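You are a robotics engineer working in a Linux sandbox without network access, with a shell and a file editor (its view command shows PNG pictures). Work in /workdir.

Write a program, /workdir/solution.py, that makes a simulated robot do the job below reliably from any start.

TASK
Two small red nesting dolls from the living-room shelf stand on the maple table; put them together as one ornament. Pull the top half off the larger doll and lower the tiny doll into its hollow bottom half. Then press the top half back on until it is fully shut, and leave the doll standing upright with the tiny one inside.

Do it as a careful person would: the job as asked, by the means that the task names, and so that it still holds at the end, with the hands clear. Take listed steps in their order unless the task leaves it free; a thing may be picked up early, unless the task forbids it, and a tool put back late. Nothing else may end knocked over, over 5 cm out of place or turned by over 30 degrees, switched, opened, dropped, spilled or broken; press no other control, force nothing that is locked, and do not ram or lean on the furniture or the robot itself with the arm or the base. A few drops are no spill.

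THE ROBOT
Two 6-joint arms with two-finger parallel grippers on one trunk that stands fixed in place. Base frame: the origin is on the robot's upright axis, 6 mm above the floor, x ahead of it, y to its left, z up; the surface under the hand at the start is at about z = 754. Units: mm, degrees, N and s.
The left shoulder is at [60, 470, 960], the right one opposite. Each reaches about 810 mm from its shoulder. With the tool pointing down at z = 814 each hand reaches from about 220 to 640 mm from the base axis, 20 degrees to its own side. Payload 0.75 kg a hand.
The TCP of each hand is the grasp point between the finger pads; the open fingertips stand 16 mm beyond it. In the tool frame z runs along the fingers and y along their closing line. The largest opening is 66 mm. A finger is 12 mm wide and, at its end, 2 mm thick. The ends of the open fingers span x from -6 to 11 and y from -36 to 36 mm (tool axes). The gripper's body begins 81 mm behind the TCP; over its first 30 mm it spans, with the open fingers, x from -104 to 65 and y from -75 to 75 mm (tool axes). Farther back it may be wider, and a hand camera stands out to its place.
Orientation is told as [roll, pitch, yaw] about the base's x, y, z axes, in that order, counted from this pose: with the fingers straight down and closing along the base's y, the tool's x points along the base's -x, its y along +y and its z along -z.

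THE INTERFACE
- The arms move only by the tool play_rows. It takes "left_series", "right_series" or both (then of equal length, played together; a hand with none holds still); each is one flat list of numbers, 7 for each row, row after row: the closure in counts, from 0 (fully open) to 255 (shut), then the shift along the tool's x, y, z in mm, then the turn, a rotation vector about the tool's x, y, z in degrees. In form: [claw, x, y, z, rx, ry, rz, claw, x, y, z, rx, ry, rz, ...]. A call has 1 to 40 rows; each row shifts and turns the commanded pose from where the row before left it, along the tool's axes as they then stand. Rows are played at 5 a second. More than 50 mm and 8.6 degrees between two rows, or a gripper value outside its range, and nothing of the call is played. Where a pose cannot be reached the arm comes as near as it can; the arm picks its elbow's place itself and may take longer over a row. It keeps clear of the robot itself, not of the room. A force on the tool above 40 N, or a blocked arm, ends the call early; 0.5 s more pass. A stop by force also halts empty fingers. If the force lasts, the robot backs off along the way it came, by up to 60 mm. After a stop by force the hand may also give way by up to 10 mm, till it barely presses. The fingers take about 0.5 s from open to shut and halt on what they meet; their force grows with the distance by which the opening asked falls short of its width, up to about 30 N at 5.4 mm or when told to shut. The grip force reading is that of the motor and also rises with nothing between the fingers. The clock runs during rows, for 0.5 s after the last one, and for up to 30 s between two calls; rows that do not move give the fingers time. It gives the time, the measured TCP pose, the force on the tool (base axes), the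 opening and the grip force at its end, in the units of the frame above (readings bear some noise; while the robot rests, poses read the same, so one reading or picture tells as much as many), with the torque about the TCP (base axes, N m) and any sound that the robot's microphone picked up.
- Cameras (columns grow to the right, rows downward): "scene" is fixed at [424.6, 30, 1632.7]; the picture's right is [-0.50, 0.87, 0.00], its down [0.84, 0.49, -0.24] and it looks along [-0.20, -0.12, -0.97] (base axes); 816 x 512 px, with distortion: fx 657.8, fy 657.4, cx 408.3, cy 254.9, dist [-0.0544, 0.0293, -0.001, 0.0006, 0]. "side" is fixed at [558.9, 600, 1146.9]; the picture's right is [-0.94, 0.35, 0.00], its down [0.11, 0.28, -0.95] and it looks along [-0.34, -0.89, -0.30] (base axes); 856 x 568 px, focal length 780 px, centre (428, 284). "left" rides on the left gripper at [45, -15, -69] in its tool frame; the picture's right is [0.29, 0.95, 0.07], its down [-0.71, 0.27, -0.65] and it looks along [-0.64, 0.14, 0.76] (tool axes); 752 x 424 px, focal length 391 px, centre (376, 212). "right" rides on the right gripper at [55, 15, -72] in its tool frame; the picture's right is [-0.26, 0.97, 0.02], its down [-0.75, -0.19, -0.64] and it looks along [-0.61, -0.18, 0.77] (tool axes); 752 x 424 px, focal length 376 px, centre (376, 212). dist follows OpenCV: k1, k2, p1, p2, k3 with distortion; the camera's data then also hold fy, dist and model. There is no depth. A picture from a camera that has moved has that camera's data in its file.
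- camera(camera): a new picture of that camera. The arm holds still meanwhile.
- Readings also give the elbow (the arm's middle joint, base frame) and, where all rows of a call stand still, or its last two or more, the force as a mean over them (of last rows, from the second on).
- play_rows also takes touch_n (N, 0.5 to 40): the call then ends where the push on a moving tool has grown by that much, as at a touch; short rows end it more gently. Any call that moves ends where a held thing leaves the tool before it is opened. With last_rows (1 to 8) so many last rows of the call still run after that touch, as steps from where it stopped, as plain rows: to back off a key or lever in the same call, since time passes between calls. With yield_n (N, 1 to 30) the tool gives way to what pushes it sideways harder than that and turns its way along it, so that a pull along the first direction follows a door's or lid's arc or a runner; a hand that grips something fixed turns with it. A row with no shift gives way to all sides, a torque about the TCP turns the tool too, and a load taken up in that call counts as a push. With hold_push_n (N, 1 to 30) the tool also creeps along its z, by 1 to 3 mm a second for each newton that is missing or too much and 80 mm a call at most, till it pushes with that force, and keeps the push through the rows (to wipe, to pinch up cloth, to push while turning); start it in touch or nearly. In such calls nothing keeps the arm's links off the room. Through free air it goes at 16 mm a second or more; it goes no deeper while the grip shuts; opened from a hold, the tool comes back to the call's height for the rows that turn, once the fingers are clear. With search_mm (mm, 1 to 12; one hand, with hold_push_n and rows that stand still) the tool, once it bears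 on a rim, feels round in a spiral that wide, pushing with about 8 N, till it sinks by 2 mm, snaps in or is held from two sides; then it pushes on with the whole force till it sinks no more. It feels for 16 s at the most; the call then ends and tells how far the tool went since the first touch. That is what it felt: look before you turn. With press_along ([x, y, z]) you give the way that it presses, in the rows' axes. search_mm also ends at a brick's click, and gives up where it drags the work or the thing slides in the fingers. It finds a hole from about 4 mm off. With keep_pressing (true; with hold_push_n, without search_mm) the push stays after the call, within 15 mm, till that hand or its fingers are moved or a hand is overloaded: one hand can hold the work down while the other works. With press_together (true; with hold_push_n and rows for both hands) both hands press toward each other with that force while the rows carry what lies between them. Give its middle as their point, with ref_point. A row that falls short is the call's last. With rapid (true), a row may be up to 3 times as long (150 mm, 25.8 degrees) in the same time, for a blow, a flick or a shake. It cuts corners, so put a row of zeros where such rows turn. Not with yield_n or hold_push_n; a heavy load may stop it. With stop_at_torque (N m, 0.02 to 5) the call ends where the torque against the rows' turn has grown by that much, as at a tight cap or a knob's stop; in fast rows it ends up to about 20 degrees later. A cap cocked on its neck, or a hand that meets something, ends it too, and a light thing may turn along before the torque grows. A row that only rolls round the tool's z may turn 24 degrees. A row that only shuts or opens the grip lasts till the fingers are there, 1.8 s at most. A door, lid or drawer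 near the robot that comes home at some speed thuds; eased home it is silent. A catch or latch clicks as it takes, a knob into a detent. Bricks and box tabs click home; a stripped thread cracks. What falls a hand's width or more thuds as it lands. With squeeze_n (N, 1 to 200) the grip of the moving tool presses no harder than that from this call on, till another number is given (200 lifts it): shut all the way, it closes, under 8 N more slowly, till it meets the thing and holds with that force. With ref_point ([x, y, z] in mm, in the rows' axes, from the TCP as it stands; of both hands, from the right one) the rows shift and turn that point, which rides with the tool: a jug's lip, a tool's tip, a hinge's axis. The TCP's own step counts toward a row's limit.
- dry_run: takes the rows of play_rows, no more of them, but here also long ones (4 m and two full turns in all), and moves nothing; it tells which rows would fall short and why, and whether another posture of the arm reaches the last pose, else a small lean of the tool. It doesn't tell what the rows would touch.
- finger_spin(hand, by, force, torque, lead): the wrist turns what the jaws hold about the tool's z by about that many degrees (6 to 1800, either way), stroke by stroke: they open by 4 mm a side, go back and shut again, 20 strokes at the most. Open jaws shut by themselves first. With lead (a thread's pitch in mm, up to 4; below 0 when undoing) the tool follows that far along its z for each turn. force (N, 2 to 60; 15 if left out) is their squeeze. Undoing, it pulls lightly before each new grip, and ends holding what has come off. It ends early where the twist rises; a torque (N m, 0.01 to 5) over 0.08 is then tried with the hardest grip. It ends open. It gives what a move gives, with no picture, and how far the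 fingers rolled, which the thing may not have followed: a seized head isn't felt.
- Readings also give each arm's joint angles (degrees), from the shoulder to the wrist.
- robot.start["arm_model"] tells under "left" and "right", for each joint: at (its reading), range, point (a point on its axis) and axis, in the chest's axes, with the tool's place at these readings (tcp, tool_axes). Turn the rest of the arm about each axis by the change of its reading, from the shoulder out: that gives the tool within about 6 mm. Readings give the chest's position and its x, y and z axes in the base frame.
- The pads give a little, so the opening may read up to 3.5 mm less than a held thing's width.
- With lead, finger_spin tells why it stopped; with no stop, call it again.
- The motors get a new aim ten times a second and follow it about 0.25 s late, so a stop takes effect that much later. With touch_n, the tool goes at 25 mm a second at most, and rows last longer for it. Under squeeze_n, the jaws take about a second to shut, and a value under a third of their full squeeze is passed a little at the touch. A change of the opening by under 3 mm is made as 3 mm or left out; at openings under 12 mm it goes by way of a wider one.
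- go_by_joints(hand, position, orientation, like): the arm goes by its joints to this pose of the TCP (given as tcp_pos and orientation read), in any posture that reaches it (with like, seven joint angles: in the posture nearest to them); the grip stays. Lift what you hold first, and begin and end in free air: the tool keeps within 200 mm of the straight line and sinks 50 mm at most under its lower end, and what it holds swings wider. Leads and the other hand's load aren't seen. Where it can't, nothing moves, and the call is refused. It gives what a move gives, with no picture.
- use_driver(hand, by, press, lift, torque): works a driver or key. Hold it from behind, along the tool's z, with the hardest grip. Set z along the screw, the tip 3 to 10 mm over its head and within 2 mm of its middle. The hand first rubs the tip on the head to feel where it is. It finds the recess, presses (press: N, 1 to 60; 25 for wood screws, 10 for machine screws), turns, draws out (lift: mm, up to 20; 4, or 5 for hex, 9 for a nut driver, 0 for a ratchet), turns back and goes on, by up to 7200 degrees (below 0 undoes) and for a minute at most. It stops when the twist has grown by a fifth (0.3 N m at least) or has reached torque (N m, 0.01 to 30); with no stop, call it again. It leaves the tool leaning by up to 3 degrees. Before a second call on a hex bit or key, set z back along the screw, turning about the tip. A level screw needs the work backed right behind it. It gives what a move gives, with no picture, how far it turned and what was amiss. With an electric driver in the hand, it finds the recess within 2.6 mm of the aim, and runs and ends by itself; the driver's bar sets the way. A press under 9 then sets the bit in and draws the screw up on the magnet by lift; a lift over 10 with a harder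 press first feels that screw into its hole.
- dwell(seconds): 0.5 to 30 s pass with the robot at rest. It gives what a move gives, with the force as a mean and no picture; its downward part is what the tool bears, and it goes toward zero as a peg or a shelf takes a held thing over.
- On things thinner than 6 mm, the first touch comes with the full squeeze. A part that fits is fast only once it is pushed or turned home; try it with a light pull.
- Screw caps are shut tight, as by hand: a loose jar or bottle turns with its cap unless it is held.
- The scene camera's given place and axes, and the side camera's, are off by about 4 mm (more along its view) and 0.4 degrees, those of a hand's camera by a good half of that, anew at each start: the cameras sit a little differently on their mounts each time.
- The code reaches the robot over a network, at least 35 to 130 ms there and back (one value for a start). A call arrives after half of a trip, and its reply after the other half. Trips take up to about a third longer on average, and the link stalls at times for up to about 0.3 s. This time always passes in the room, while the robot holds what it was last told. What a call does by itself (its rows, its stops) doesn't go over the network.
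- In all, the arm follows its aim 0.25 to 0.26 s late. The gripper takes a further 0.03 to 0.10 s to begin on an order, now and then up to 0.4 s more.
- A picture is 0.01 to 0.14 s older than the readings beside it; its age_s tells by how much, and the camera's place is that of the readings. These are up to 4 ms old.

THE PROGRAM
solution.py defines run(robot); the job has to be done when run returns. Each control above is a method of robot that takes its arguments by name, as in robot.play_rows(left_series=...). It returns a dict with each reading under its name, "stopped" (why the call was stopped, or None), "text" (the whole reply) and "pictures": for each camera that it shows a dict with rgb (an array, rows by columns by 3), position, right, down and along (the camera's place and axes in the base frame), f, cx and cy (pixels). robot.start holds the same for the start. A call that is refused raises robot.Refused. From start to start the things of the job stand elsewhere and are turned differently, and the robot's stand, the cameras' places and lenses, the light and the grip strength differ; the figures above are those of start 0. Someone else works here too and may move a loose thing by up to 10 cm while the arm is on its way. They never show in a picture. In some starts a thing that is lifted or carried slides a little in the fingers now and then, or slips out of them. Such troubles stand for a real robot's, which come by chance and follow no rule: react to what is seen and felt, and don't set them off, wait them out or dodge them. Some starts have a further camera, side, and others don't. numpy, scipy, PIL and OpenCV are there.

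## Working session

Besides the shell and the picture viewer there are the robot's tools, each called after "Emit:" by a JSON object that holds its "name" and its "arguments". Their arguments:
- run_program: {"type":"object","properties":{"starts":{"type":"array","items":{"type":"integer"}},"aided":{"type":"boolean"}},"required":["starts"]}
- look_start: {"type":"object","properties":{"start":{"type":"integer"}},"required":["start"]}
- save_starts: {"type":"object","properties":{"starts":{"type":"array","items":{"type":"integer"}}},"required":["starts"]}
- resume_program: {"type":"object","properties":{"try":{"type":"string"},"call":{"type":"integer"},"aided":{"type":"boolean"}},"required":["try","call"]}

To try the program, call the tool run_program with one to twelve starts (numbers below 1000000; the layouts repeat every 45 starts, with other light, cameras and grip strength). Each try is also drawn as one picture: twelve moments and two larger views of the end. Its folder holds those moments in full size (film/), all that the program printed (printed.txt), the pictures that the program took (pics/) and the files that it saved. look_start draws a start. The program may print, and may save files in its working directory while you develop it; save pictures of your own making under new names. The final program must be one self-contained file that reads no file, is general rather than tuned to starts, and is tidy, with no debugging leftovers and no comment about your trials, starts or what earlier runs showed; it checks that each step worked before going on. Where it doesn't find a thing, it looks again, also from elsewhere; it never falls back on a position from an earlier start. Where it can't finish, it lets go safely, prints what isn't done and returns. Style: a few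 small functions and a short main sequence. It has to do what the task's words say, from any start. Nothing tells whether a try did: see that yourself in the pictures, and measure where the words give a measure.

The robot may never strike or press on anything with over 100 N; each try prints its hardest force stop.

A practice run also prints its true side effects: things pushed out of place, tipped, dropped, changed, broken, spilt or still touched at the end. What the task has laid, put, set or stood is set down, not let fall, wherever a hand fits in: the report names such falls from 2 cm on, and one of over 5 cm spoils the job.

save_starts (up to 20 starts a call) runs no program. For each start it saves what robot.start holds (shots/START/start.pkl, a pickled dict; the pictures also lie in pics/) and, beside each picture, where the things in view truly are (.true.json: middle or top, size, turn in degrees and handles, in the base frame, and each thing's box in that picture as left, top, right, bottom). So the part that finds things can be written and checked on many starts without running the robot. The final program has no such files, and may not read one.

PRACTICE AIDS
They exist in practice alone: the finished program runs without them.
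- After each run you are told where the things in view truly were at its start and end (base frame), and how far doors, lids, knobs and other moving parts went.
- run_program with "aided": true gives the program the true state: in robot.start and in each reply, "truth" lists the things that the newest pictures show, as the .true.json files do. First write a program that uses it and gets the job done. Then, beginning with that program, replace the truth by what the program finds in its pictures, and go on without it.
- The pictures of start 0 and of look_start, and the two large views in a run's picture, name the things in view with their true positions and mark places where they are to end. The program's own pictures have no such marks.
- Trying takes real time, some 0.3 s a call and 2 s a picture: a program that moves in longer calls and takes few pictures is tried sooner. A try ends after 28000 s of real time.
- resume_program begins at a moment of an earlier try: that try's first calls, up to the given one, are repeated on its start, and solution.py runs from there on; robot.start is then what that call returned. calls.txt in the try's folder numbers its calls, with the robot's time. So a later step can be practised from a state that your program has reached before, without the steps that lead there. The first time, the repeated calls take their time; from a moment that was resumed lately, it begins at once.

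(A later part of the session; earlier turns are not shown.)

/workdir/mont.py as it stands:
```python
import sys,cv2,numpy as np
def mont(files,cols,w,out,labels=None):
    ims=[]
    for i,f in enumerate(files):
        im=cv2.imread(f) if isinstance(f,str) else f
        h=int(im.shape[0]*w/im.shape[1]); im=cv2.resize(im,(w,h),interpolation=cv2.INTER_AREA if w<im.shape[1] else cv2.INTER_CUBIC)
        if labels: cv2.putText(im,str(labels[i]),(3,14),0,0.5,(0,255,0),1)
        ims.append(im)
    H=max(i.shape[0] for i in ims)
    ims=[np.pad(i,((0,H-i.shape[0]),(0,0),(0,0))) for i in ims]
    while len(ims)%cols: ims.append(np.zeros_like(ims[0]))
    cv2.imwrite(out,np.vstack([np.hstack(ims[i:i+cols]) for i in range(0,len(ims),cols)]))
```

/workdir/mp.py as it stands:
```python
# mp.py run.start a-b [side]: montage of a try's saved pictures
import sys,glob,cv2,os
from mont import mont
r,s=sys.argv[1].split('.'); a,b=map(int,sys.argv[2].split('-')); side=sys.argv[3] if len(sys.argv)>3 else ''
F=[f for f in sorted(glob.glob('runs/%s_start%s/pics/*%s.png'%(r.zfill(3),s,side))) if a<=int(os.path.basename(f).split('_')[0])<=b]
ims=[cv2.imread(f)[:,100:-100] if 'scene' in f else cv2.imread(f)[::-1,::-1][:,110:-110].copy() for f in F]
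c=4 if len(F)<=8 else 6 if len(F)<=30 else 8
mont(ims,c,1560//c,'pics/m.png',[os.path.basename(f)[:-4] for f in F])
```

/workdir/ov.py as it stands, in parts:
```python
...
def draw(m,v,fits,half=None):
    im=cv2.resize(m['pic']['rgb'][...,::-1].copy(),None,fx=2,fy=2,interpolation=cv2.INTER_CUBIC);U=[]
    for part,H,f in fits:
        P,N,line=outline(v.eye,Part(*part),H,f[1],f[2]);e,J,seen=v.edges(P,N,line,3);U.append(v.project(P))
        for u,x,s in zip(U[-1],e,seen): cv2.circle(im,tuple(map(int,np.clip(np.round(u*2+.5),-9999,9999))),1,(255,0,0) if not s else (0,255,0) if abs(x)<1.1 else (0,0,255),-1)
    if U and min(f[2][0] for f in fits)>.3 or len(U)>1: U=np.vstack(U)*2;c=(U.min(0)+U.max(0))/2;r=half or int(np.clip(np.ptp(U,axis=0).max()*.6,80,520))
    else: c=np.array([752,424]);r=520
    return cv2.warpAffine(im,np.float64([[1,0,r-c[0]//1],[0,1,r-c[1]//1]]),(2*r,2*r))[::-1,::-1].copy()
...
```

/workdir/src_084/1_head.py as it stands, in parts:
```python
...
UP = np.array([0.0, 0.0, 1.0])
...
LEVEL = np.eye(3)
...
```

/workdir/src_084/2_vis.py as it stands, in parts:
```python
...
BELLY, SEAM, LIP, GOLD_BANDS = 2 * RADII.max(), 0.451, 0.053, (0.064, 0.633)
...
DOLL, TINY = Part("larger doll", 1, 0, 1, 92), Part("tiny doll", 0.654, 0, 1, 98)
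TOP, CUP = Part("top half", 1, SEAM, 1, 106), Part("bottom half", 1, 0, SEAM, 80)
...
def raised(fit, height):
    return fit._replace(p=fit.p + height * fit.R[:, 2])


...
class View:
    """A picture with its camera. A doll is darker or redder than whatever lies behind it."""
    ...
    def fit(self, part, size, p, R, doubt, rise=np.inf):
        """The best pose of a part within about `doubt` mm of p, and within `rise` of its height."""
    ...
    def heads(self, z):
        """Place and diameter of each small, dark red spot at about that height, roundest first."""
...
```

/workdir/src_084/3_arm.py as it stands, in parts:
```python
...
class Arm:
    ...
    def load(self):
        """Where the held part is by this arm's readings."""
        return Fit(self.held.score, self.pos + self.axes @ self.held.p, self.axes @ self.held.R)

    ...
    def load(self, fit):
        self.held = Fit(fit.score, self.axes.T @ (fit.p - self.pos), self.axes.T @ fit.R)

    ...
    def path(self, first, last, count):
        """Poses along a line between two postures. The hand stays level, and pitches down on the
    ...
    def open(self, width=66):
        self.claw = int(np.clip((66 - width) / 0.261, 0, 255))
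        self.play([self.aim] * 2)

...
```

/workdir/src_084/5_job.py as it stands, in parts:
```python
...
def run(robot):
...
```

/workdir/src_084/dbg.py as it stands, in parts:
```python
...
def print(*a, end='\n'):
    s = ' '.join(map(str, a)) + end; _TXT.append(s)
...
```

Emit:
{"name": "run_program", "arguments": {"starts": [310,300,303,309], "aided": true}}

```text
start 310: the program ran to its end; ended at 231 s after 189 calls; force stops 0; side effects: none; picture: runs/086_start310/film.png
truly, at the start (base frame, mm): second smallest nesting doll middle [443.0, 40.0, 766.0], turned 77.0 degrees; smallest nesting doll middle [323.0, -89.0, 770.0], turned 34.0 degrees; top of the second smallest nesting doll middle [443.0, 40.0, 792.0], turned 77.0 degrees; tumbler middle [505.0, 374.0, 799.0], turned 101.0 degrees; tea timer middle [648.0, 194.0, 815.0], turned 51.0 degrees; poetry book middle [673.0, -304.0, 786.0], turned 103.0 degrees; travel book middle [673.0, -304.0, 765.0], turned 116.0 degrees
truly, at the end (base frame, mm): second smallest nesting doll middle [439.0, 38.0, 766.0], turned 80.0 degrees; smallest nesting doll middle [439.0, 38.0, 774.0], turned 30.0 degrees; tumbler middle [505.0, 374.0, 799.0], turned 101.0 degrees; top of the second smallest nesting doll middle [439.0, 38.0, 792.0], turned 84.0 degrees; tea timer middle [648.0, 194.0, 815.0], turned 51.0 degrees; poetry book middle [673.0, -304.0, 786.0], turned 103.0 degrees; mug middle [602.0, 518.0, 800.0], turned 168.0 degrees; travel book middle [673.0, -304.0, 765.0], turned 116.0 degrees; teaspoon middle [671.0, 387.0, 760.0], turned 120.0 degrees
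pop 66.2; Trouble: stopped in row 7 (right hand): the held thing left the tool; snap 199.9; Done: the doll stands shut, with the tiny one inside.

start 300: the program ran to its end; ended at 237 s after 186 calls; force stops 0; side effects: none; picture: runs/086_start300/film.png
truly, at the start (base frame, mm): second smallest nesting doll middle [431.0, 115.0, 783.0], turned 94.0 degrees; smallest nesting doll middle [520.0, -22.0, 788.0], turned 131.0 degrees; top of the second smallest nesting doll middle [431.0, 115.0, 811.0], turned 94.0 degrees; tea timer middle [639.0, 293.0, 831.0], turned 89.0 degrees; poetry book middle [591.0, -218.0, 802.0], turned 99.0 degrees; travel book middle [591.0, -218.0, 781.0], turned 112.0 degrees; tumbler middle [538.0, 508.0, 815.0], turned 124.0 degrees
truly, at the end (base frame, mm): second smallest nesting doll middle [429.0, 116.0, 783.0], turned 92.0 degrees; smallest nesting doll middle [429.0, 115.0, 792.0], turned 137.0 degrees; top of the second smallest nesting doll middle [429.0, 116.0, 811.0], turned 100.0 degrees; poetry book middle [591.0, -218.0, 802.0], turned 99.0 degrees; travel book middle [591.0, -218.0, 781.0], turned 112.0 degrees; tea timer middle [639.0, 293.0, 831.0], turned 89.0 degrees; tumbler middle [538.0, 508.0, 815.0], turned 124.0 degrees
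pop 73.3; snap 206.0; Done: the doll stands shut, with the tiny one inside.

start 303: the program ran to its end; ended at 439 s after 278 calls; force stops 0; side effects: none; picture: runs/086_start303/film.png
truly, at the start (base frame, mm): second smallest nesting doll middle [573.0, -672.0, 778.0], turned 48.0 degrees; smallest nesting doll middle [570.0, -616.0, 782.0], turned 149.0 degrees
truly, at the end (base frame, mm): second smallest nesting doll middle [574.0, -676.0, 778.0], turned 50.0 degrees; smallest nesting doll middle [575.0, -677.0, 787.0], turned -155.0 degrees
pop 75.2; Trouble: the tiny doll is not where it was; Trouble: the tiny doll is not where it was; Trouble: the tiny doll is not where it was; Trouble: the tiny doll is not where it was; snap 418.4; Done: the doll stands shut, with the tiny one inside.

start 309: the program ran to its end; ended at 268 s after 210 calls; force stops 0; side effects: none; picture: runs/086_start309/film.png
truly, at the start (base frame, mm): second smallest nesting doll middle [423.0, 1.0, 775.0], turned 106.0 degrees; smallest nesting doll middle [380.0, 9.0, 780.0], turned 28.0 degrees; top of the second smallest nesting doll middle [423.0, 1.0, 802.0], turned 106.0 degrees; tumbler middle [551.0, 258.0, 807.0], turned 97.0 degrees; poetry book middle [582.0, -264.0, 794.0], turned 99.0 degrees; travel book middle [582.0, -264.0, 773.0], turned 112.0 degrees; tea timer middle [675.0, 108.0, 824.0], turned 139.0 degrees
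truly, at the end (base frame, mm): second smallest nesting doll middle [435.0, 0.0, 775.0], turned 95.0 degrees; smallest nesting doll middle [435.0, -1.0, 784.0], turned 35.0 degrees; tumbler middle [551.0, 258.0, 807.0], turned 97.0 degrees; poetry book middle [582.0, -264.0, 794.0], turned 99.0 degrees; travel book middle [582.0, -264.0, 773.0], turned 112.0 degrees; top of the second smallest nesting doll middle [435.0, 0.0, 802.0], turned 95.0 degrees; mug middle [586.0, 426.0, 809.0], turned -149.0 degrees; mug middle [573.0, 568.0, 809.0], turned -167.0 degrees; tea timer middle [675.0, 108.0, 824.0], turned 139.0 degrees
pop 79.9; snap 217.5; Done: the doll stands shut, with the tiny one inside.
```

```bash
cd /workdir && cat > t_off.py <<'E'
# offline fits on a try's saved pictures: t_off.py run.start a-b H x y z
import sys,glob,os,json
for f in ('1_head','2_vis'): exec(open('/workdir/src/%s.py'%f).read())
from ov import draw,mont
np.set_printoptions(precision=1,suppress=True,linewidth=200)
r,s=sys.argv[1].split('.'); a,b=map(int,sys.argv[2].split('-')); H,*p=map(float,sys.argv[3:7]); p=np.array(p)
st={};ims=[];L=[]
for f in sorted(glob.glob('runs/%s_start%s/pics/*.png'%(r.zfill(3),s))):
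    n,c=os.path.basename(f)[:-4].split('_')
    if not a<=int(n)<=b or c[0]=='s': continue
    pic=json.load(open(f[:-3]+'json')); pic['rgb']=cv2.imread(f)[...,::-1]; v=View(pic)
    if c not in st:
        cup=v.fit(CUP,H,p,LEVEL,20); st[c]=cup,v.fit(TOP,H,cup.p+(SEAM*H+9)*UP,LEVEL,12)
    top=v.fit(TOP,H,st[c][1].p,st[c][1].R,6); cup=v.fit(CUP,H,st[c][0].p,st[c][0].R,6); st[c]=cup,top
    tl=lambda R: np.degrees(R[:2,2])
    print(n,c[0],'eye',v.eye,'off',cup.R.T@(top.p-raised(cup,SEAM*H).p),'cup',cup.p,tl(cup.R),'top',tl(top.R),'%.2f %.2f'%(cup.score,top.score))
    ims.append(draw(dict(pic=pic),v,[(tuple(CUP),H,cup),(tuple(TOP),H,top)]));L.append(n+c[0])
mont(ims,6,260,'pics/m.png',L)
E
python3 t_off.py 85.310 222-252 54 441 39 752; sed -n '222,262p' runs/085_start310/calls.txt | awk '{printf "%s:%s%s ",$1,$2,substr($4,1,1)}'; ./L 86.310 | grep 'took'
```

```text
222 r eye [417.3 -37.5 826.6] off [-0.6 -3.2  9.7] cup [442.3  47.7 748.5] [-2.2  1.7] top [-3.   2.7] 0.54 0.92
223 l eye [426.  130.7 771.2] off [ 0.2 -1.7  7.8] cup [449.   33.4 752.6] [-2.   0.9] top [-1.4  0.7] 0.64 0.64
225 r eye [417.3 -37.5 826.5] off [-0.5 -3.2  9.6] cup [442.4  47.8 748.4] [-2.5  1.6] top [-3.   2.7] 0.59 0.95
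226 l eye [425.9 130.5 771.3] off [ 0.2 -1.7  7.6] cup [449.   34.  752.7] [-1.9  1.1] top [-1.2  1.5] 0.80 0.71
238 r eye [417.4 -37.6 824.8] off [ 1.8 -3.1  6.3] cup [442.2  47.9 749.8] [-3.   0.1] top [-4.4  3.2] 0.52 0.95
239 l eye [426.  130.5 771.3] off [ 1.9 -1.9  4.5] cup [449.1  33.9 752.7] [-1.8  1.2] top [-2.   1.8] 0.79 0.68
241 r eye [416.1 -36.3 824.7] off [ 0.2 -0.3  5.2] cup [442.3  47.2 751. ] [-3.2 -1.2] top [-4.2  2.8] 0.55 0.85
242 l eye [426.  130.5 771.3] off [ 0.5 -1.   5. ] cup [449.1  33.9 752.7] [-2.   1.3] top [-2.1  1.8] 0.74 0.71
245 r eye [415.2 -34.1 823.9] off [-4.7 -1.6  6.3] cup [449.1  50.6 750. ] [-5.3 -0.9] top [-5.4  0.8] 0.52 0.93
246 l eye [426.  130.5 771.3] off [-4.2 -1.1  3.7] cup [455.3  34.9 752.9] [-2.   1.1] top [-3.5  0.1] 0.67 0.69
248 r eye [415.6 -35.2 822.7] off [-4.4 -1.3  2.9] cup [448.4  49.5 751.4] [-4. -2.] top [-5.7  0.6] 0.43 0.97
249 l eye [426.  130.5 771.3] off [-4.5 -0.9  2.4] cup [455.4  34.9 752.7] [-2.1  1.1] top [-3.4 -0.1] 0.68 0.72
251 r eye [415.6 -35.5 822.5] off [-4.9 -2.1  3.5] cup [448.3  50.1 750.4] [-2.9 -2.4] top [-6.1  0.4] 0.48 0.93
252 l eye [426.  130.5 771.3] off [-4.6 -1.3  2.1] cup [455.6  34.6 752.5] [-2.4  1. ] top [-4.9 -1.3] 0.57 0.72
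222:267.7p 223:267.8c 224:268.3c 225:269.5p 226:269.6c 227:270.1c 228:271.3p 229:271.4c 230:272.0c 231:273.5p 232:274.7p 233:276.7p 234:277.7p 235:278.7p 236:279.7p 237:280.7p 238:280.8c 239:281.2c 240:283.1p 241:285.2p 242:285.3c 243:288.7p 244:290.3p 245:291.3p 246:292.5p 247:294.9p 248:296.7p 249:298.1p 250:302.3p 251:302.4c 252:303.9p 253:304.0c 254:305.4p 255:309.4p 256:309.5c 257:314.3p 258:316.7p 259:318.3p 260:319.9p 261:325.9p 262:327.3p  took H 55.1 w 29.2 bias [-5.9 4.3 -12.1]
 took H 55.1 w 29.6 bias [2.5 -0.1 -7.0]
 took H 55.1 w 18.0 bias [-12.0 0.1 -14.5]
 took H 55.1 w 28.8 bias [0.5 5.8 -12.5]
```

View /workdir/pics/m.png

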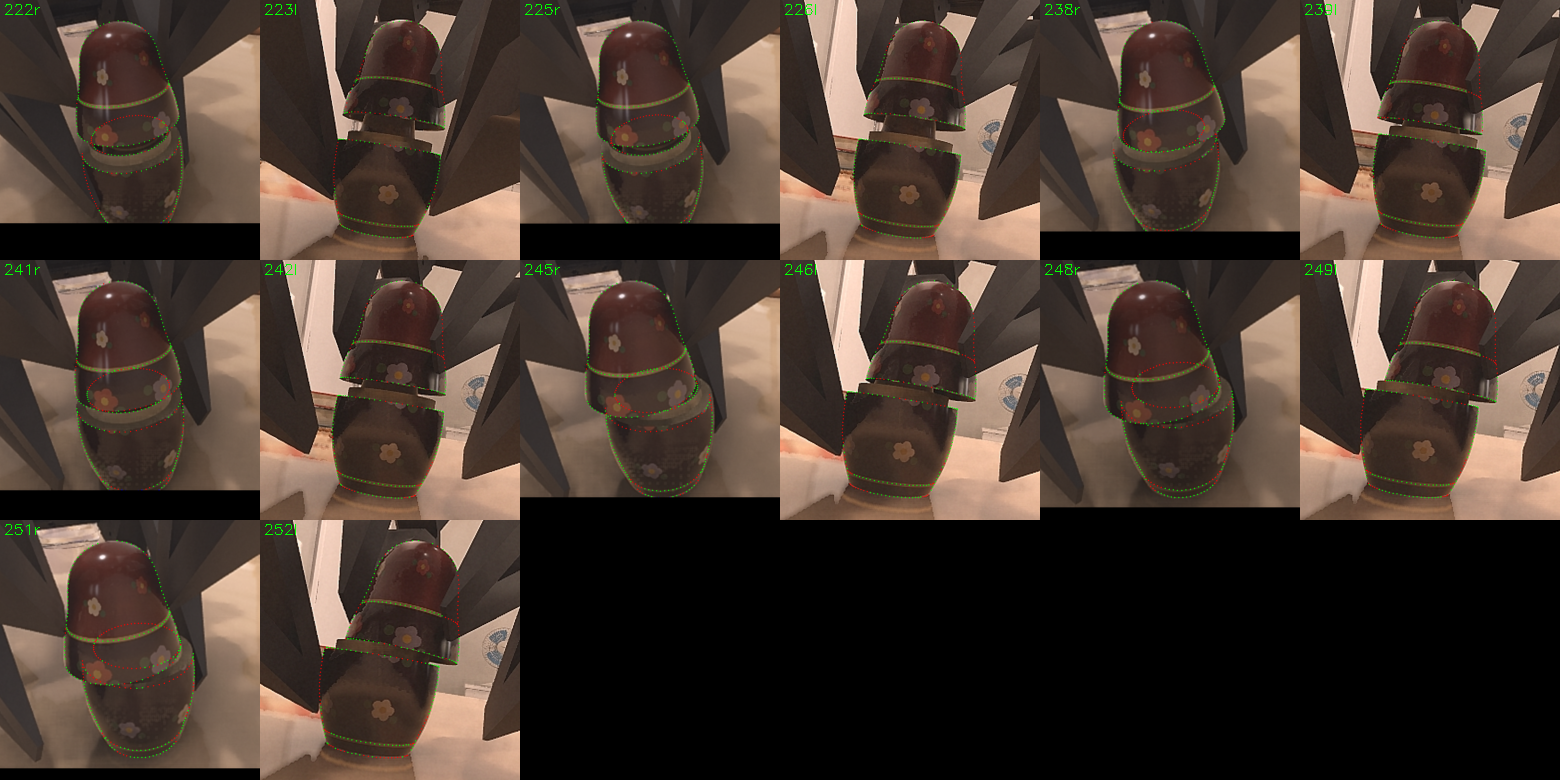

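```bash
cd /workdir && ls runs/085_start300/pics | grep png | tr '\n' ' ' | sed 's/.png//g; s/_left/l/g; s/_right/r/g; s/_scene/S/g' | cut -c1-1500; python3 mp.py 85.300 60-260
```

```text
000l 000r 000S 000_side 001S 005r 008r 011r 016r 020r 025r 028r 039r 050r 053r 060l 065l 067l 080l 084l 085r 088r 089S 112r 116S 124l 133l 137l 144l 154r 160r 164r 168r 174l 175r 176S 178l 189r 196S 203l 218l 222S 229l 232l 236l 241l 249r 256r 261r 270r 275l 276r 279l 280r 285l 286r 288l 289r 296r 297S 300l 309S 313l 316l 319l 328l 335l 337l 354l 357S 364l 369S 373l 375l 378l 382l 384l 391l 417l 420S 427l 430l 432l 438l 447r 455r 459r 469r 473l 474r 477l 478r 479S 497S 499l 510l 513S 520l 523l 525l 528l 537r 540S 544r 550r 555r 562r 581r 584S 591l 594l 599l 602l 611r 614S 618r 624r 628r 631r 640l 642S 646S 647r 651S 652r 656S 657r 673r 676S 683l 688S 693l 695l 708l 711S 718l 723S 727l 729l 731l 738l 743l 748l 754l 757l 761l 766l 771l 775l 789l 792S 799l 804S 
```

View /workdir/pics/m.png

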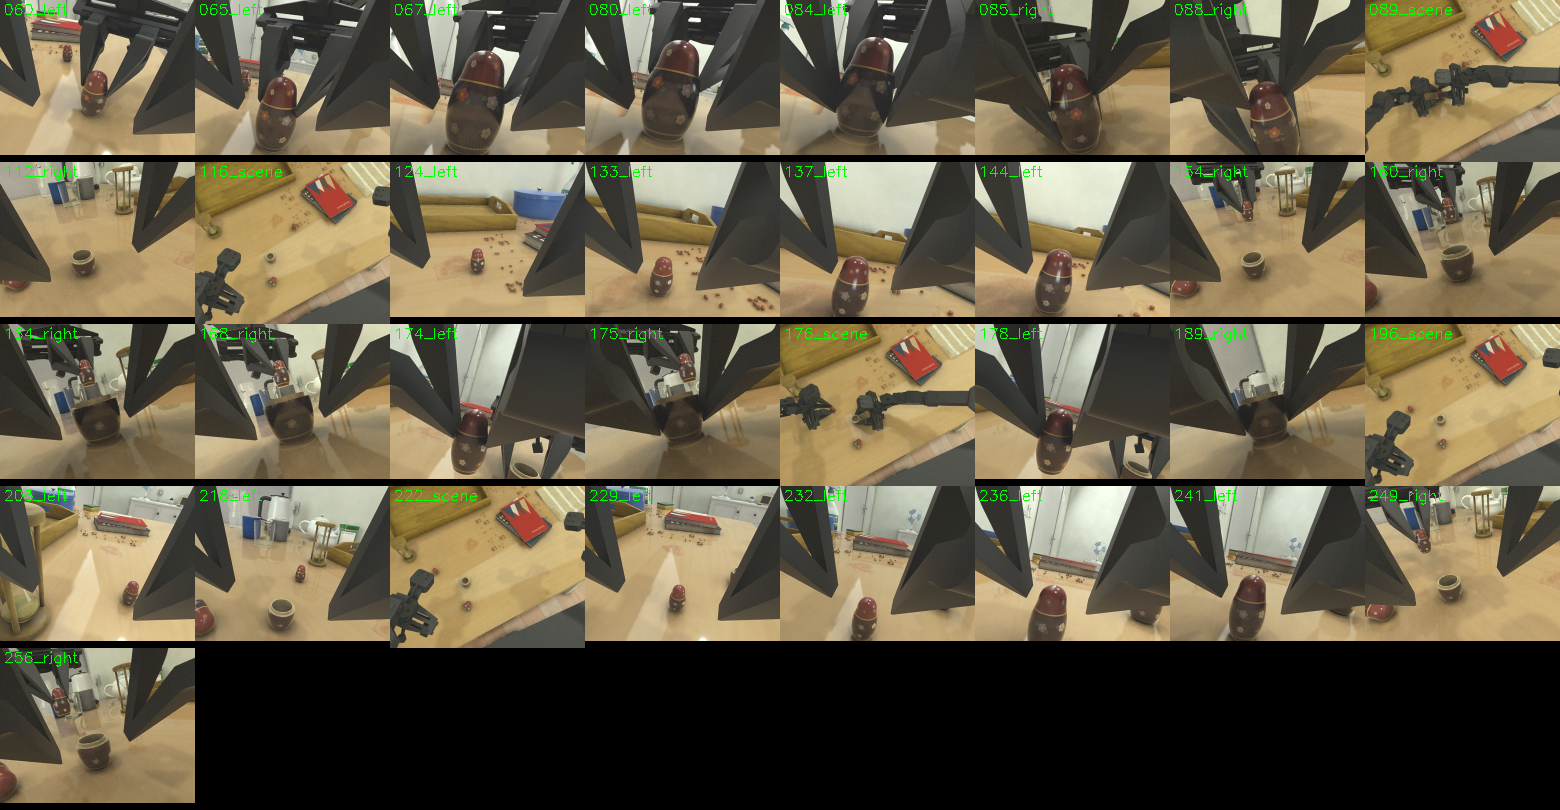

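```bash
cd /workdir && python3 mp.py 85.300 275-585
```

```text
(no output)
```

View /workdir/pics/m.png

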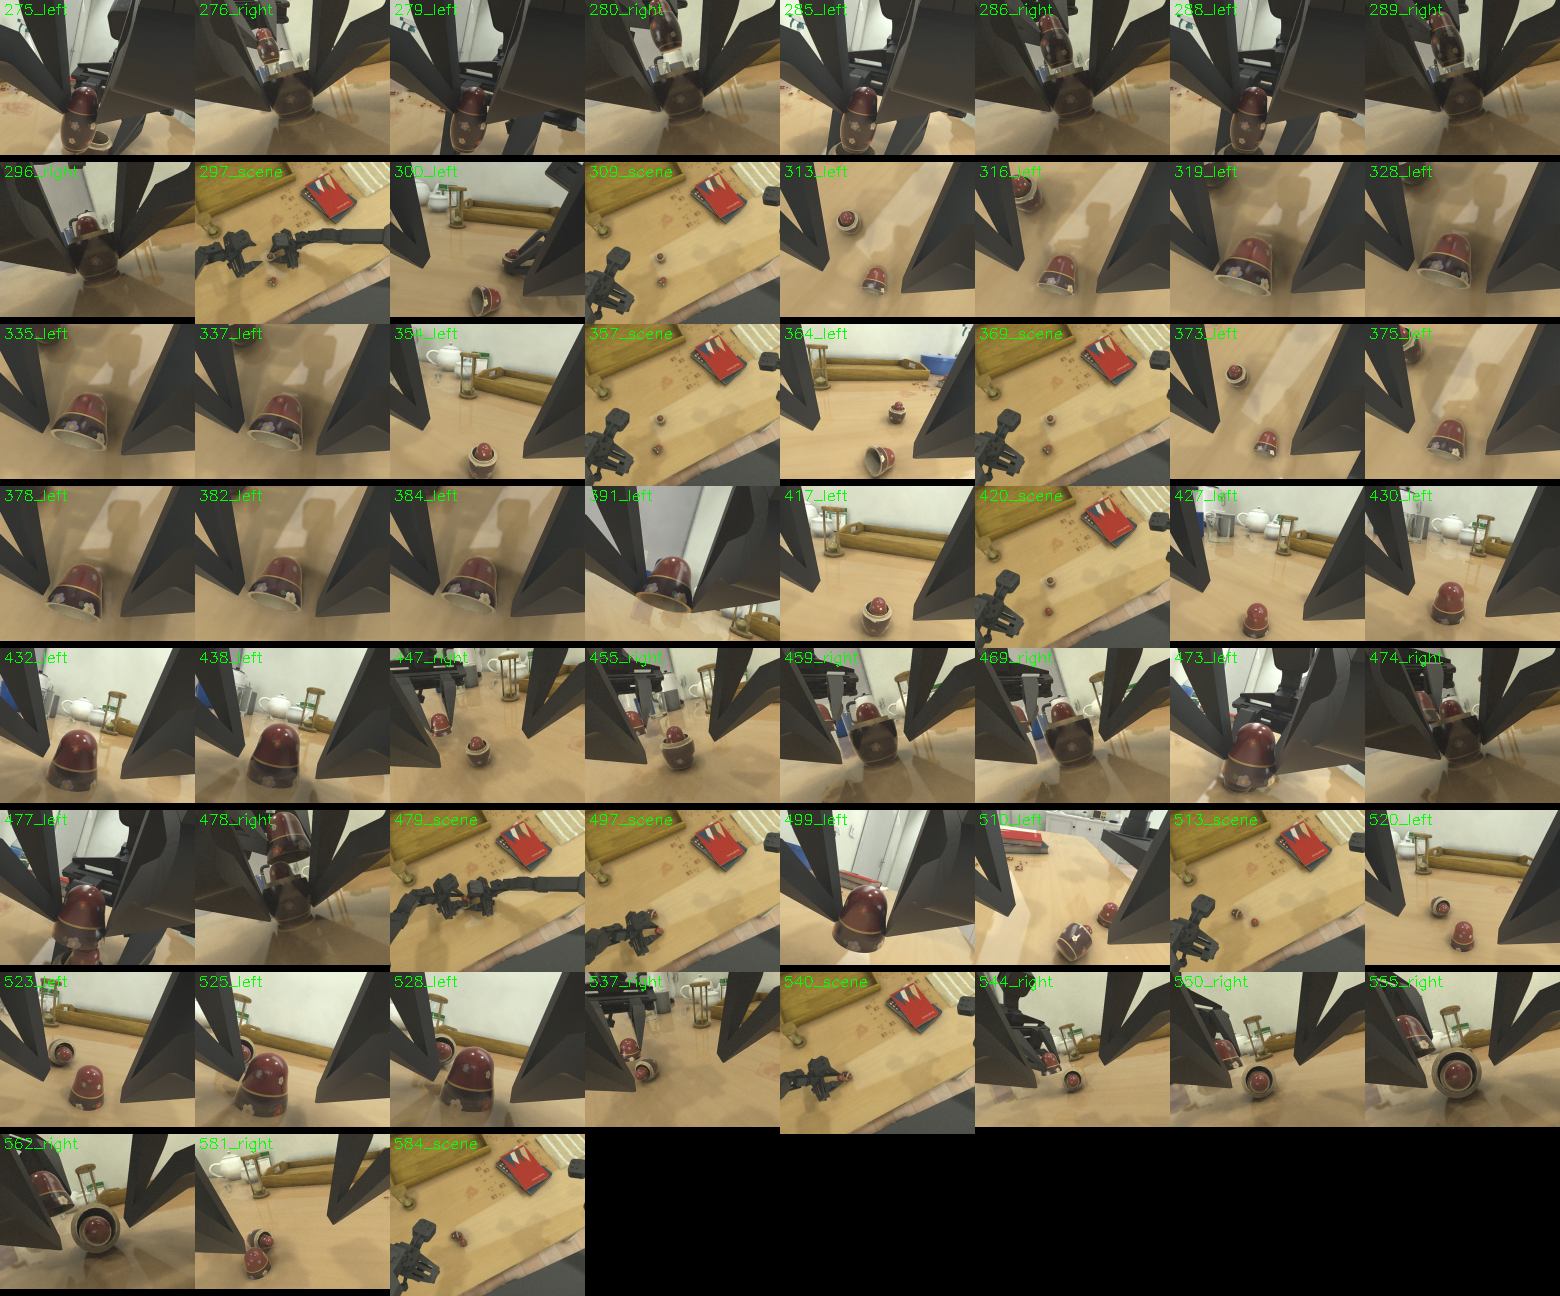

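```bash
cd /workdir && cat > t_o2.py <<'E'
import sys,glob,os,json
for f in ('1_head','2_vis'): exec(open('/workdir/src/%s.py'%f).read())
np.set_printoptions(precision=1,suppress=True,linewidth=200)
def V(run,n):
    r,s=run.split('.'); f=glob.glob('runs/%s_start%s/pics/%03d_*.png'%(r.zfill(3),s,n))[0]
    pic=json.load(open(f[:-3]+'json')); pic['rgb']=cv2.imread(f)[...,::-1]; return View(pic)
def F(run,n,part,H,p,d=40):
    v=V(run,n); f=v.fit(part,H,np.array(p,float),LEVEL,d); print(n,part.name,'eye',v.eye,'%.2f'%f.score,f.p,np.degrees(f.R[:2,2])); return f
if __name__=='__main__':
    R='85.300'
    for n in 1,116,196,222,297,357,420: print(n,[(p[:2].round(),round(d)) for p,d in V(R,n).heads(790)])
    for n in 124,133,144: F(R,n,TINY,59,[520,-22,768])
    for n in 218,354,417,112,447,469: F(R,n,CUP,59,[431,115,768])
    for n in 174,275,473: F(R,n,CUP,59,[431,115,768])
    for n in 427,430,438: F(R,n,TOP,59,[335,65,768],50)
    F(R,473,TOP,59,[410,160,800],40);F(R,447,TOP,59,[390,190,800],40)
E
python3 t_o2.py; ./L 86.300 | grep 'took\|survey'
```

```text
1 [(array([441., 109.]), 27), (array([527., -27.]), 18)]
116 [(array([527., -27.]), 18), (array([351., 130.]), 19)]
196 [(array([528., 207.]), 19), (array([350., 130.]), 19)]
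222 [(array([528., 207.]), 19), (array([350., 130.]), 19)]
297 [(array([442., 109.]), 17), (array([351., 130.]), 18)]
357 [(array([442., 109.]), 17), (array([335., 153.]), 20)]
420 [(array([442., 109.]), 17), (array([331., 158.]), 24)]
124 tiny doll eye [383.5  20.9 912.5] 0.74 [557.6  -6.1 770. ] [3.9 5.3]
133 tiny doll eye [453.3  21.6 867.5] 0.82 [569.8   3.7 772. ] [0.8 3.6]
144 tiny doll eye [486.3  22.3 825.2] 0.14 [540.4   3.6 774. ] [0.2 1. ]
218 bottom half eye [355.7 -15.3 913.6] 0.82 [420.7 102.9 756.8] [2.6 3.5]
354 bottom half eye [310.6  52.8 916.8] 0.69 [418.8 106.  760.9] [1.  2.5]
417 bottom half eye [299.3  90.1 907.7] 0.78 [419.2 108.4 763.4] [2.3 2.9]
112 bottom half eye [404.2 -40.  903.3] 0.82 [433.5 111.6 762.5] [0.3 1.4]
447 bottom half eye [389.5 -28.2 906.1] 0.71 [433.8 111.7 762. ] [0.1 1.1]
469 bottom half eye [403.8  24.9 794.5] 0.81 [437.2 114.6 768.9] [-0.7 -0.3]
174 bottom half eye [473.7 280.2 866.4] 0.95 [448.4 119.8 773.4] [-0.8  1.1]
275 bottom half eye [425.8 260.8 867.4] 0.52 [447.9 140.3 779. ] [-1.5 -1.5]
473 bottom half eye [407.8 254.5 841.6] 0.25 [435.8 147.  803.3] [ 1.  -0.9]
427 top half eye [209.6  88.5 906.1] 0.16 [331.6 100.4 800.8] [-0.   1.3]
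430 top half eye [219.9  96.  852.7] 0.13 [406.4  72.  781.3] [-0.3 -0.1]
438 top half eye [246.6 114.9 806.2] 0.06 [298.8  94.7 787.2] [0.1 0.2]
473 top half eye [407.8 254.5 841.6] 0.80 [429.5 171.5 806.2] [3.5 2.9]
447 top half eye [389.5 -28.2 906.1] 0.87 [399.7 177.4 795.1] [3.8 0.9]
 survey [441 109 27] [527 -27 18] lar [441 109] tin [526 -27]
 took H 58.7 w 31.8 bias [-9.7 0.1 4.7]
 took H 58.7 w 32.5 bias [-0.0 16.1 11.4]
 survey [527 -27 17] tin [526 -27]
 survey [336 116 24] [527 -27 18] top [335 116] tin [526 -27]
 took H 58.7 w 19.2 bias [-5.2 4.3 8.4]
 survey [335 116 24] top [335 116]
 took H 58.7 w 31.5 bias [7.8 -4.8 5.4]
```

```bash
cd /workdir && ./L 86.303 'HEARD pop' | grep -v '^ H ' | head -48; ./L 86.303 'take right tiny' 400 | grep 'pic\|fit tiny' | awk '/pic/{if(l)print l; l=$0; n=0} /fit/{if(n++<1) l=l" "$5" "$6" "$7" "$8}' | head -14
```

```text
 HEARD pop 75.2
 pried 14 False 1.3 g4
 survey [563 -614 17] [516 -901 21] [610 -941 20] tin [610 -941]
 > set_down [609.1 -749.5 760.0] 5
 > carry [606.8 -755.9 760.6] 5 48
 > find tiny doll
 survey [564 -614 19] [616 -748 28] [610 -941 20] top [616 -748] tin [610 -941]
 > take right tiny doll [610.2 -941.1 760.0] -40
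Trouble: the tiny doll is not where it was
 > recover
 > find tiny doll
 survey [564 -614 19] [617 -748 30] [610 -941 19] top [616 -748] tin [610 -941]
 > take right tiny doll [610.4 -941.1 760.0] -40
Trouble: the tiny doll is not where it was
 > recover
 > find tiny doll
 survey [564 -614 19] [617 -748 30] [610 -941 20] top [616 -748] tin [610 -941]
 > take right tiny doll [610.4 -941.4 760.0] -40
Trouble: the tiny doll is not where it was
 > recover
 > find tiny doll
 survey [564 -614 19] [617 -748 30] [610 -941 20] top [616 -748] tin [610 -941]
 > take right tiny doll [610.4 -941.4 760.0] -40
Trouble: the tiny doll is not where it was
 > recover
 > find tiny doll
 survey [564 -614 19] [617 -748 30] [610 -941 19] top [616 -748]
 survey [564 -614 19] [617 -748 30] [611 -938 17] top [616 -748]
 survey
 survey [564 -614 19] [617 -748 30] [610 -941 20] top [616 -748] tin [563 -614]
 > take right tiny doll [563.7 -614.1 760.0] -40
 light tiny doll -1.2
 took H 58.9 w 19.7 bias [0.1 10.1 0.4]
 > bring 18
 > carry [516.4 -665.7 760.4] 5 46.6
 > hover 8 1.5
 sink room 12.2 short -0.4
 head 0.39
 > find top half
 survey [616 -748 29] [610 -941 20] top [616 -748]
 > take right top half [616.5 -748.1 760.0] 5
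 light top half -1.0
 took H 58.9 w 31.3 bias [-5.4 -9.8 0.8]
 > bring 24
 > carry [510.9 -685.6 760.8] 5 46.6
 > hover 21 2.5
 > hover 9 2.5
 > hover 5.6 0.8
 . pic 26 sec[574,-674,778]/0 sma[570,-616,782]/0 top[620,-751,779]/0 0.28 [641.5 -949.0 764.4]
 . pic 27 sec[574,-674,778]/0 sma[570,-616,782]/0 top[620,-751,779]/0
 . pic 28 sec[574,-674,778]/0 sma[570,-616,782]/0 top[620,-751,779]/0
 . pic 29 sec[574,-674,778]/0 sma[570,-616,782]/0
 . pic 30 sec[574,-674,778]/0 sma[570,-616,782]/0 top[620,-751,779]/0 0.25 [608.3 -956.0 766.2]
 . pic 31 sec[574,-674,778]/0 sma[570,-616,782]/0 top[620,-751,779]/0
 . pic 32 sec[574,-674,778]/0 sma[570,-616,782]/0 top[620,-751,779]/0
 . pic 33 sec[574,-674,778]/0 sma[570,-616,782]/0
 . pic 34 sec[574,-674,778]/0 sma[570,-616,782]/0 top[620,-751,779]/0 0.24 [612.9 -960.3 760.2]
 . pic 35 sec[574,-674,778]/0 sma[570,-616,782]/0 top[620,-751,779]/0
 . pic 36 sec[574,-674,778]/0 sma[570,-616,782]/0 top[620,-751,779]/0
 . pic 37 sec[574,-674,778]/0 sma[570,-616,782]/0
 . pic 38 sec[574,-674,778]/0 sma[570,-616,782]/0 top[620,-751,779]/0 0.23 [606.1 -955.0 766.8]
 . pic 39 sec[574,-674,778]/0 sma[570,-616,782]/0 top[620,-751,779]/0
```

```bash
cd /workdir && cat > probe.py <<'E'
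def run(robot):
    print("\n".join(l[:230] for l in robot.start["text"].split("\n") if any(k in l for k in ("tcp","orient","joint ang","reach","width","stop"))))
    raise SystemExit(1)
E
cp probe.py solution.py; grep -n camera runs/085_start310/calls.txt | awk -F'[: ]' '$2>400 && $2<470 {printf "%s@%s ",$2,$3}'; echo; sed -n '418,440p' runs/085_start310/calls.txt | awk '{printf "%s:%s%s ",$1,$2,substr($4,1,1)}'; echo; ls runs/085_start309/pics | grep png | tr '\n' ' ' | sed 's/.png//g; s/_left/l/g; s/_right/r/g; s/_scene/S/g'; python3 mp.py 85.309 20-135
```

```text
421@611.5 424@618.4 431@628.4 436@640.0 461@687.4 464@694.2 
418:605.4p 419:606.4p 420:611.4p 421:611.5c 422:613.3p 423:618.3p 424:618.4c 425:619.5p 426:620.5p 427:621.5p 428:622.5p 429:623.5p 430:628.3p 431:628.4c 432:632.9p 433:633.9p 434:635.3p 435:639.9p 436:640.0c 437:645.6p 438:646.8p 439:649.2p 440:650.6p 
000l 000r 000S 000_side 001S 005r 010r 013r 023r 026r 035r 055r 059S 063r 067r 072r 076r 083r 108r 112S 120l 124l 128l 133l 143r 148r 154r 161r 167l 168r 171l 172r 175l 176r 179l 180r 189r 190S 201l 206l 209l 212l 220l 229r 232r 236r 238r 242l 243r 247l 248r 251l 252r 253l 254r 257l 258r 260l 261r 272l 273r 280l 281r 288l 289r 292l 293r 295l 296r 310l 
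```

View /workdir/pics/m.png

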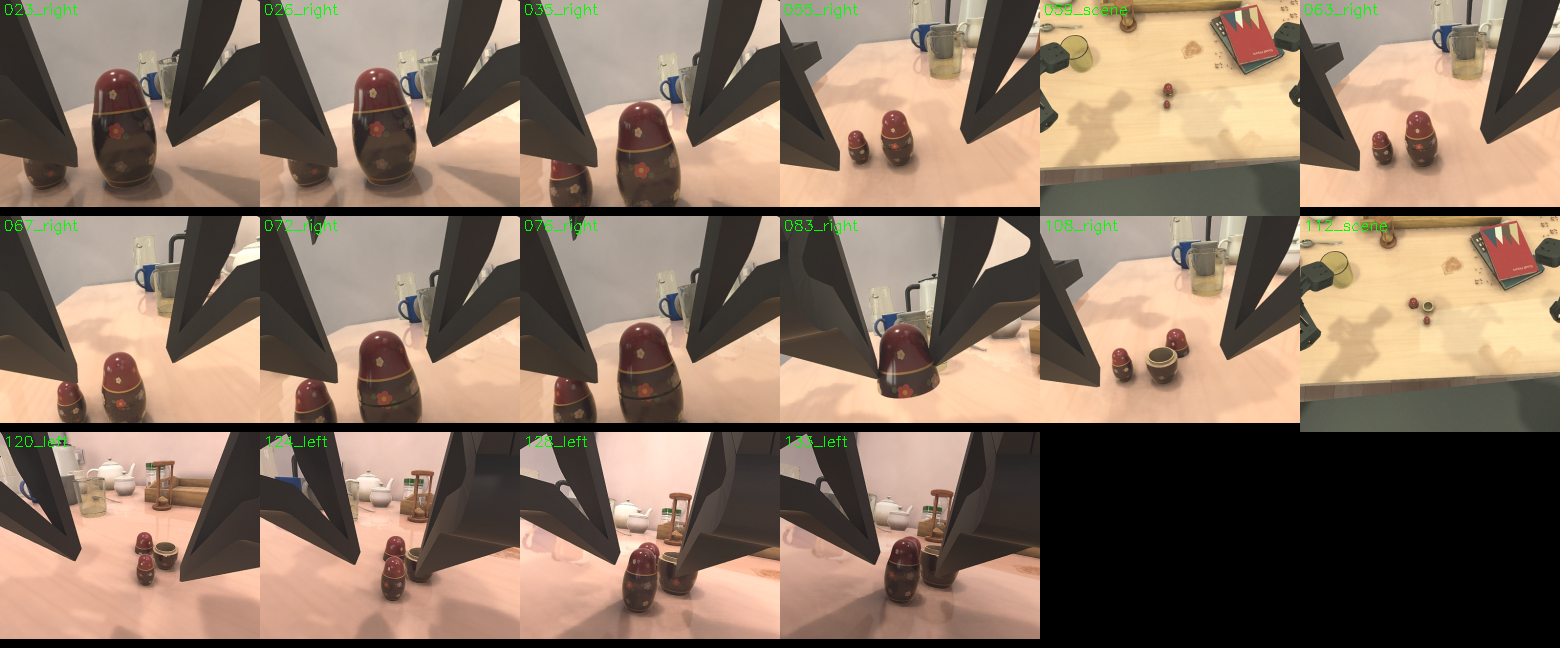

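Emit:
{"name": "resume_program", "arguments": {"try": "085_start310", "call": 441, "aided": true}}

```text
start 310: the program crashed; ended at 652 s after 0 calls; force stops 0; side effects: nesting doll tipped; nesting doll was pushed out of place; picture: runs/087_start310/film.png
truly, at the start (base frame, mm): second smallest nesting doll middle [443.0, 40.0, 766.0], turned 77.0 degrees; smallest nesting doll middle [323.0, -89.0, 770.0], turned 34.0 degrees; top of the second smallest nesting doll middle [443.0, 40.0, 792.0], turned 77.0 degrees; tumbler middle [505.0, 374.0, 799.0], turned 101.0 degrees; tea timer middle [648.0, 194.0, 815.0], turned 51.0 degrees; poetry book middle [673.0, -304.0, 786.0], turned 103.0 degrees; travel book middle [673.0, -304.0, 765.0], turned 116.0 degrees
truly, at the end (base frame, mm): second smallest nesting doll middle [454.0, 3.0, 768.0], turned -173.0 degrees; smallest nesting doll middle [456.0, -15.0, 765.0], turned -112.0 degrees; top of the second smallest nesting doll middle [398.0, -105.0, 764.0], turned -22.0 degrees; tumbler middle [505.0, 374.0, 799.0], turned 101.0 degrees; poetry book middle [673.0, -304.0, 786.0], turned 103.0 degrees; travel book middle [673.0, -304.0, 765.0], turned 116.0 degrees; tea timer middle [648.0, 194.0, 815.0], turned 51.0 degrees; mug middle [602.0, 518.0, 800.0], turned 168.0 degrees; teaspoon middle [671.0, 387.0, 760.0], turned 120.0 degrees
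left_tcp_pos: [301.1, 278.8, 985.4]
left_orientation: [-0.2, 0.7, -45.1]
left_grip_width: 66.0
left_joint angles: [38.3, -7.3, 0.0, 112.7, 0.2, 75.3, -6.9]
right_tcp_pos: [398.5, -79.5, 877.7]
right_orientation: [0.7, 25.2, 72.8]
right_grip_width: 48.8
right_joint angles: [52.2, 66.1, 0.0, 18.0, -9.2, 119.7, -23.4]
```

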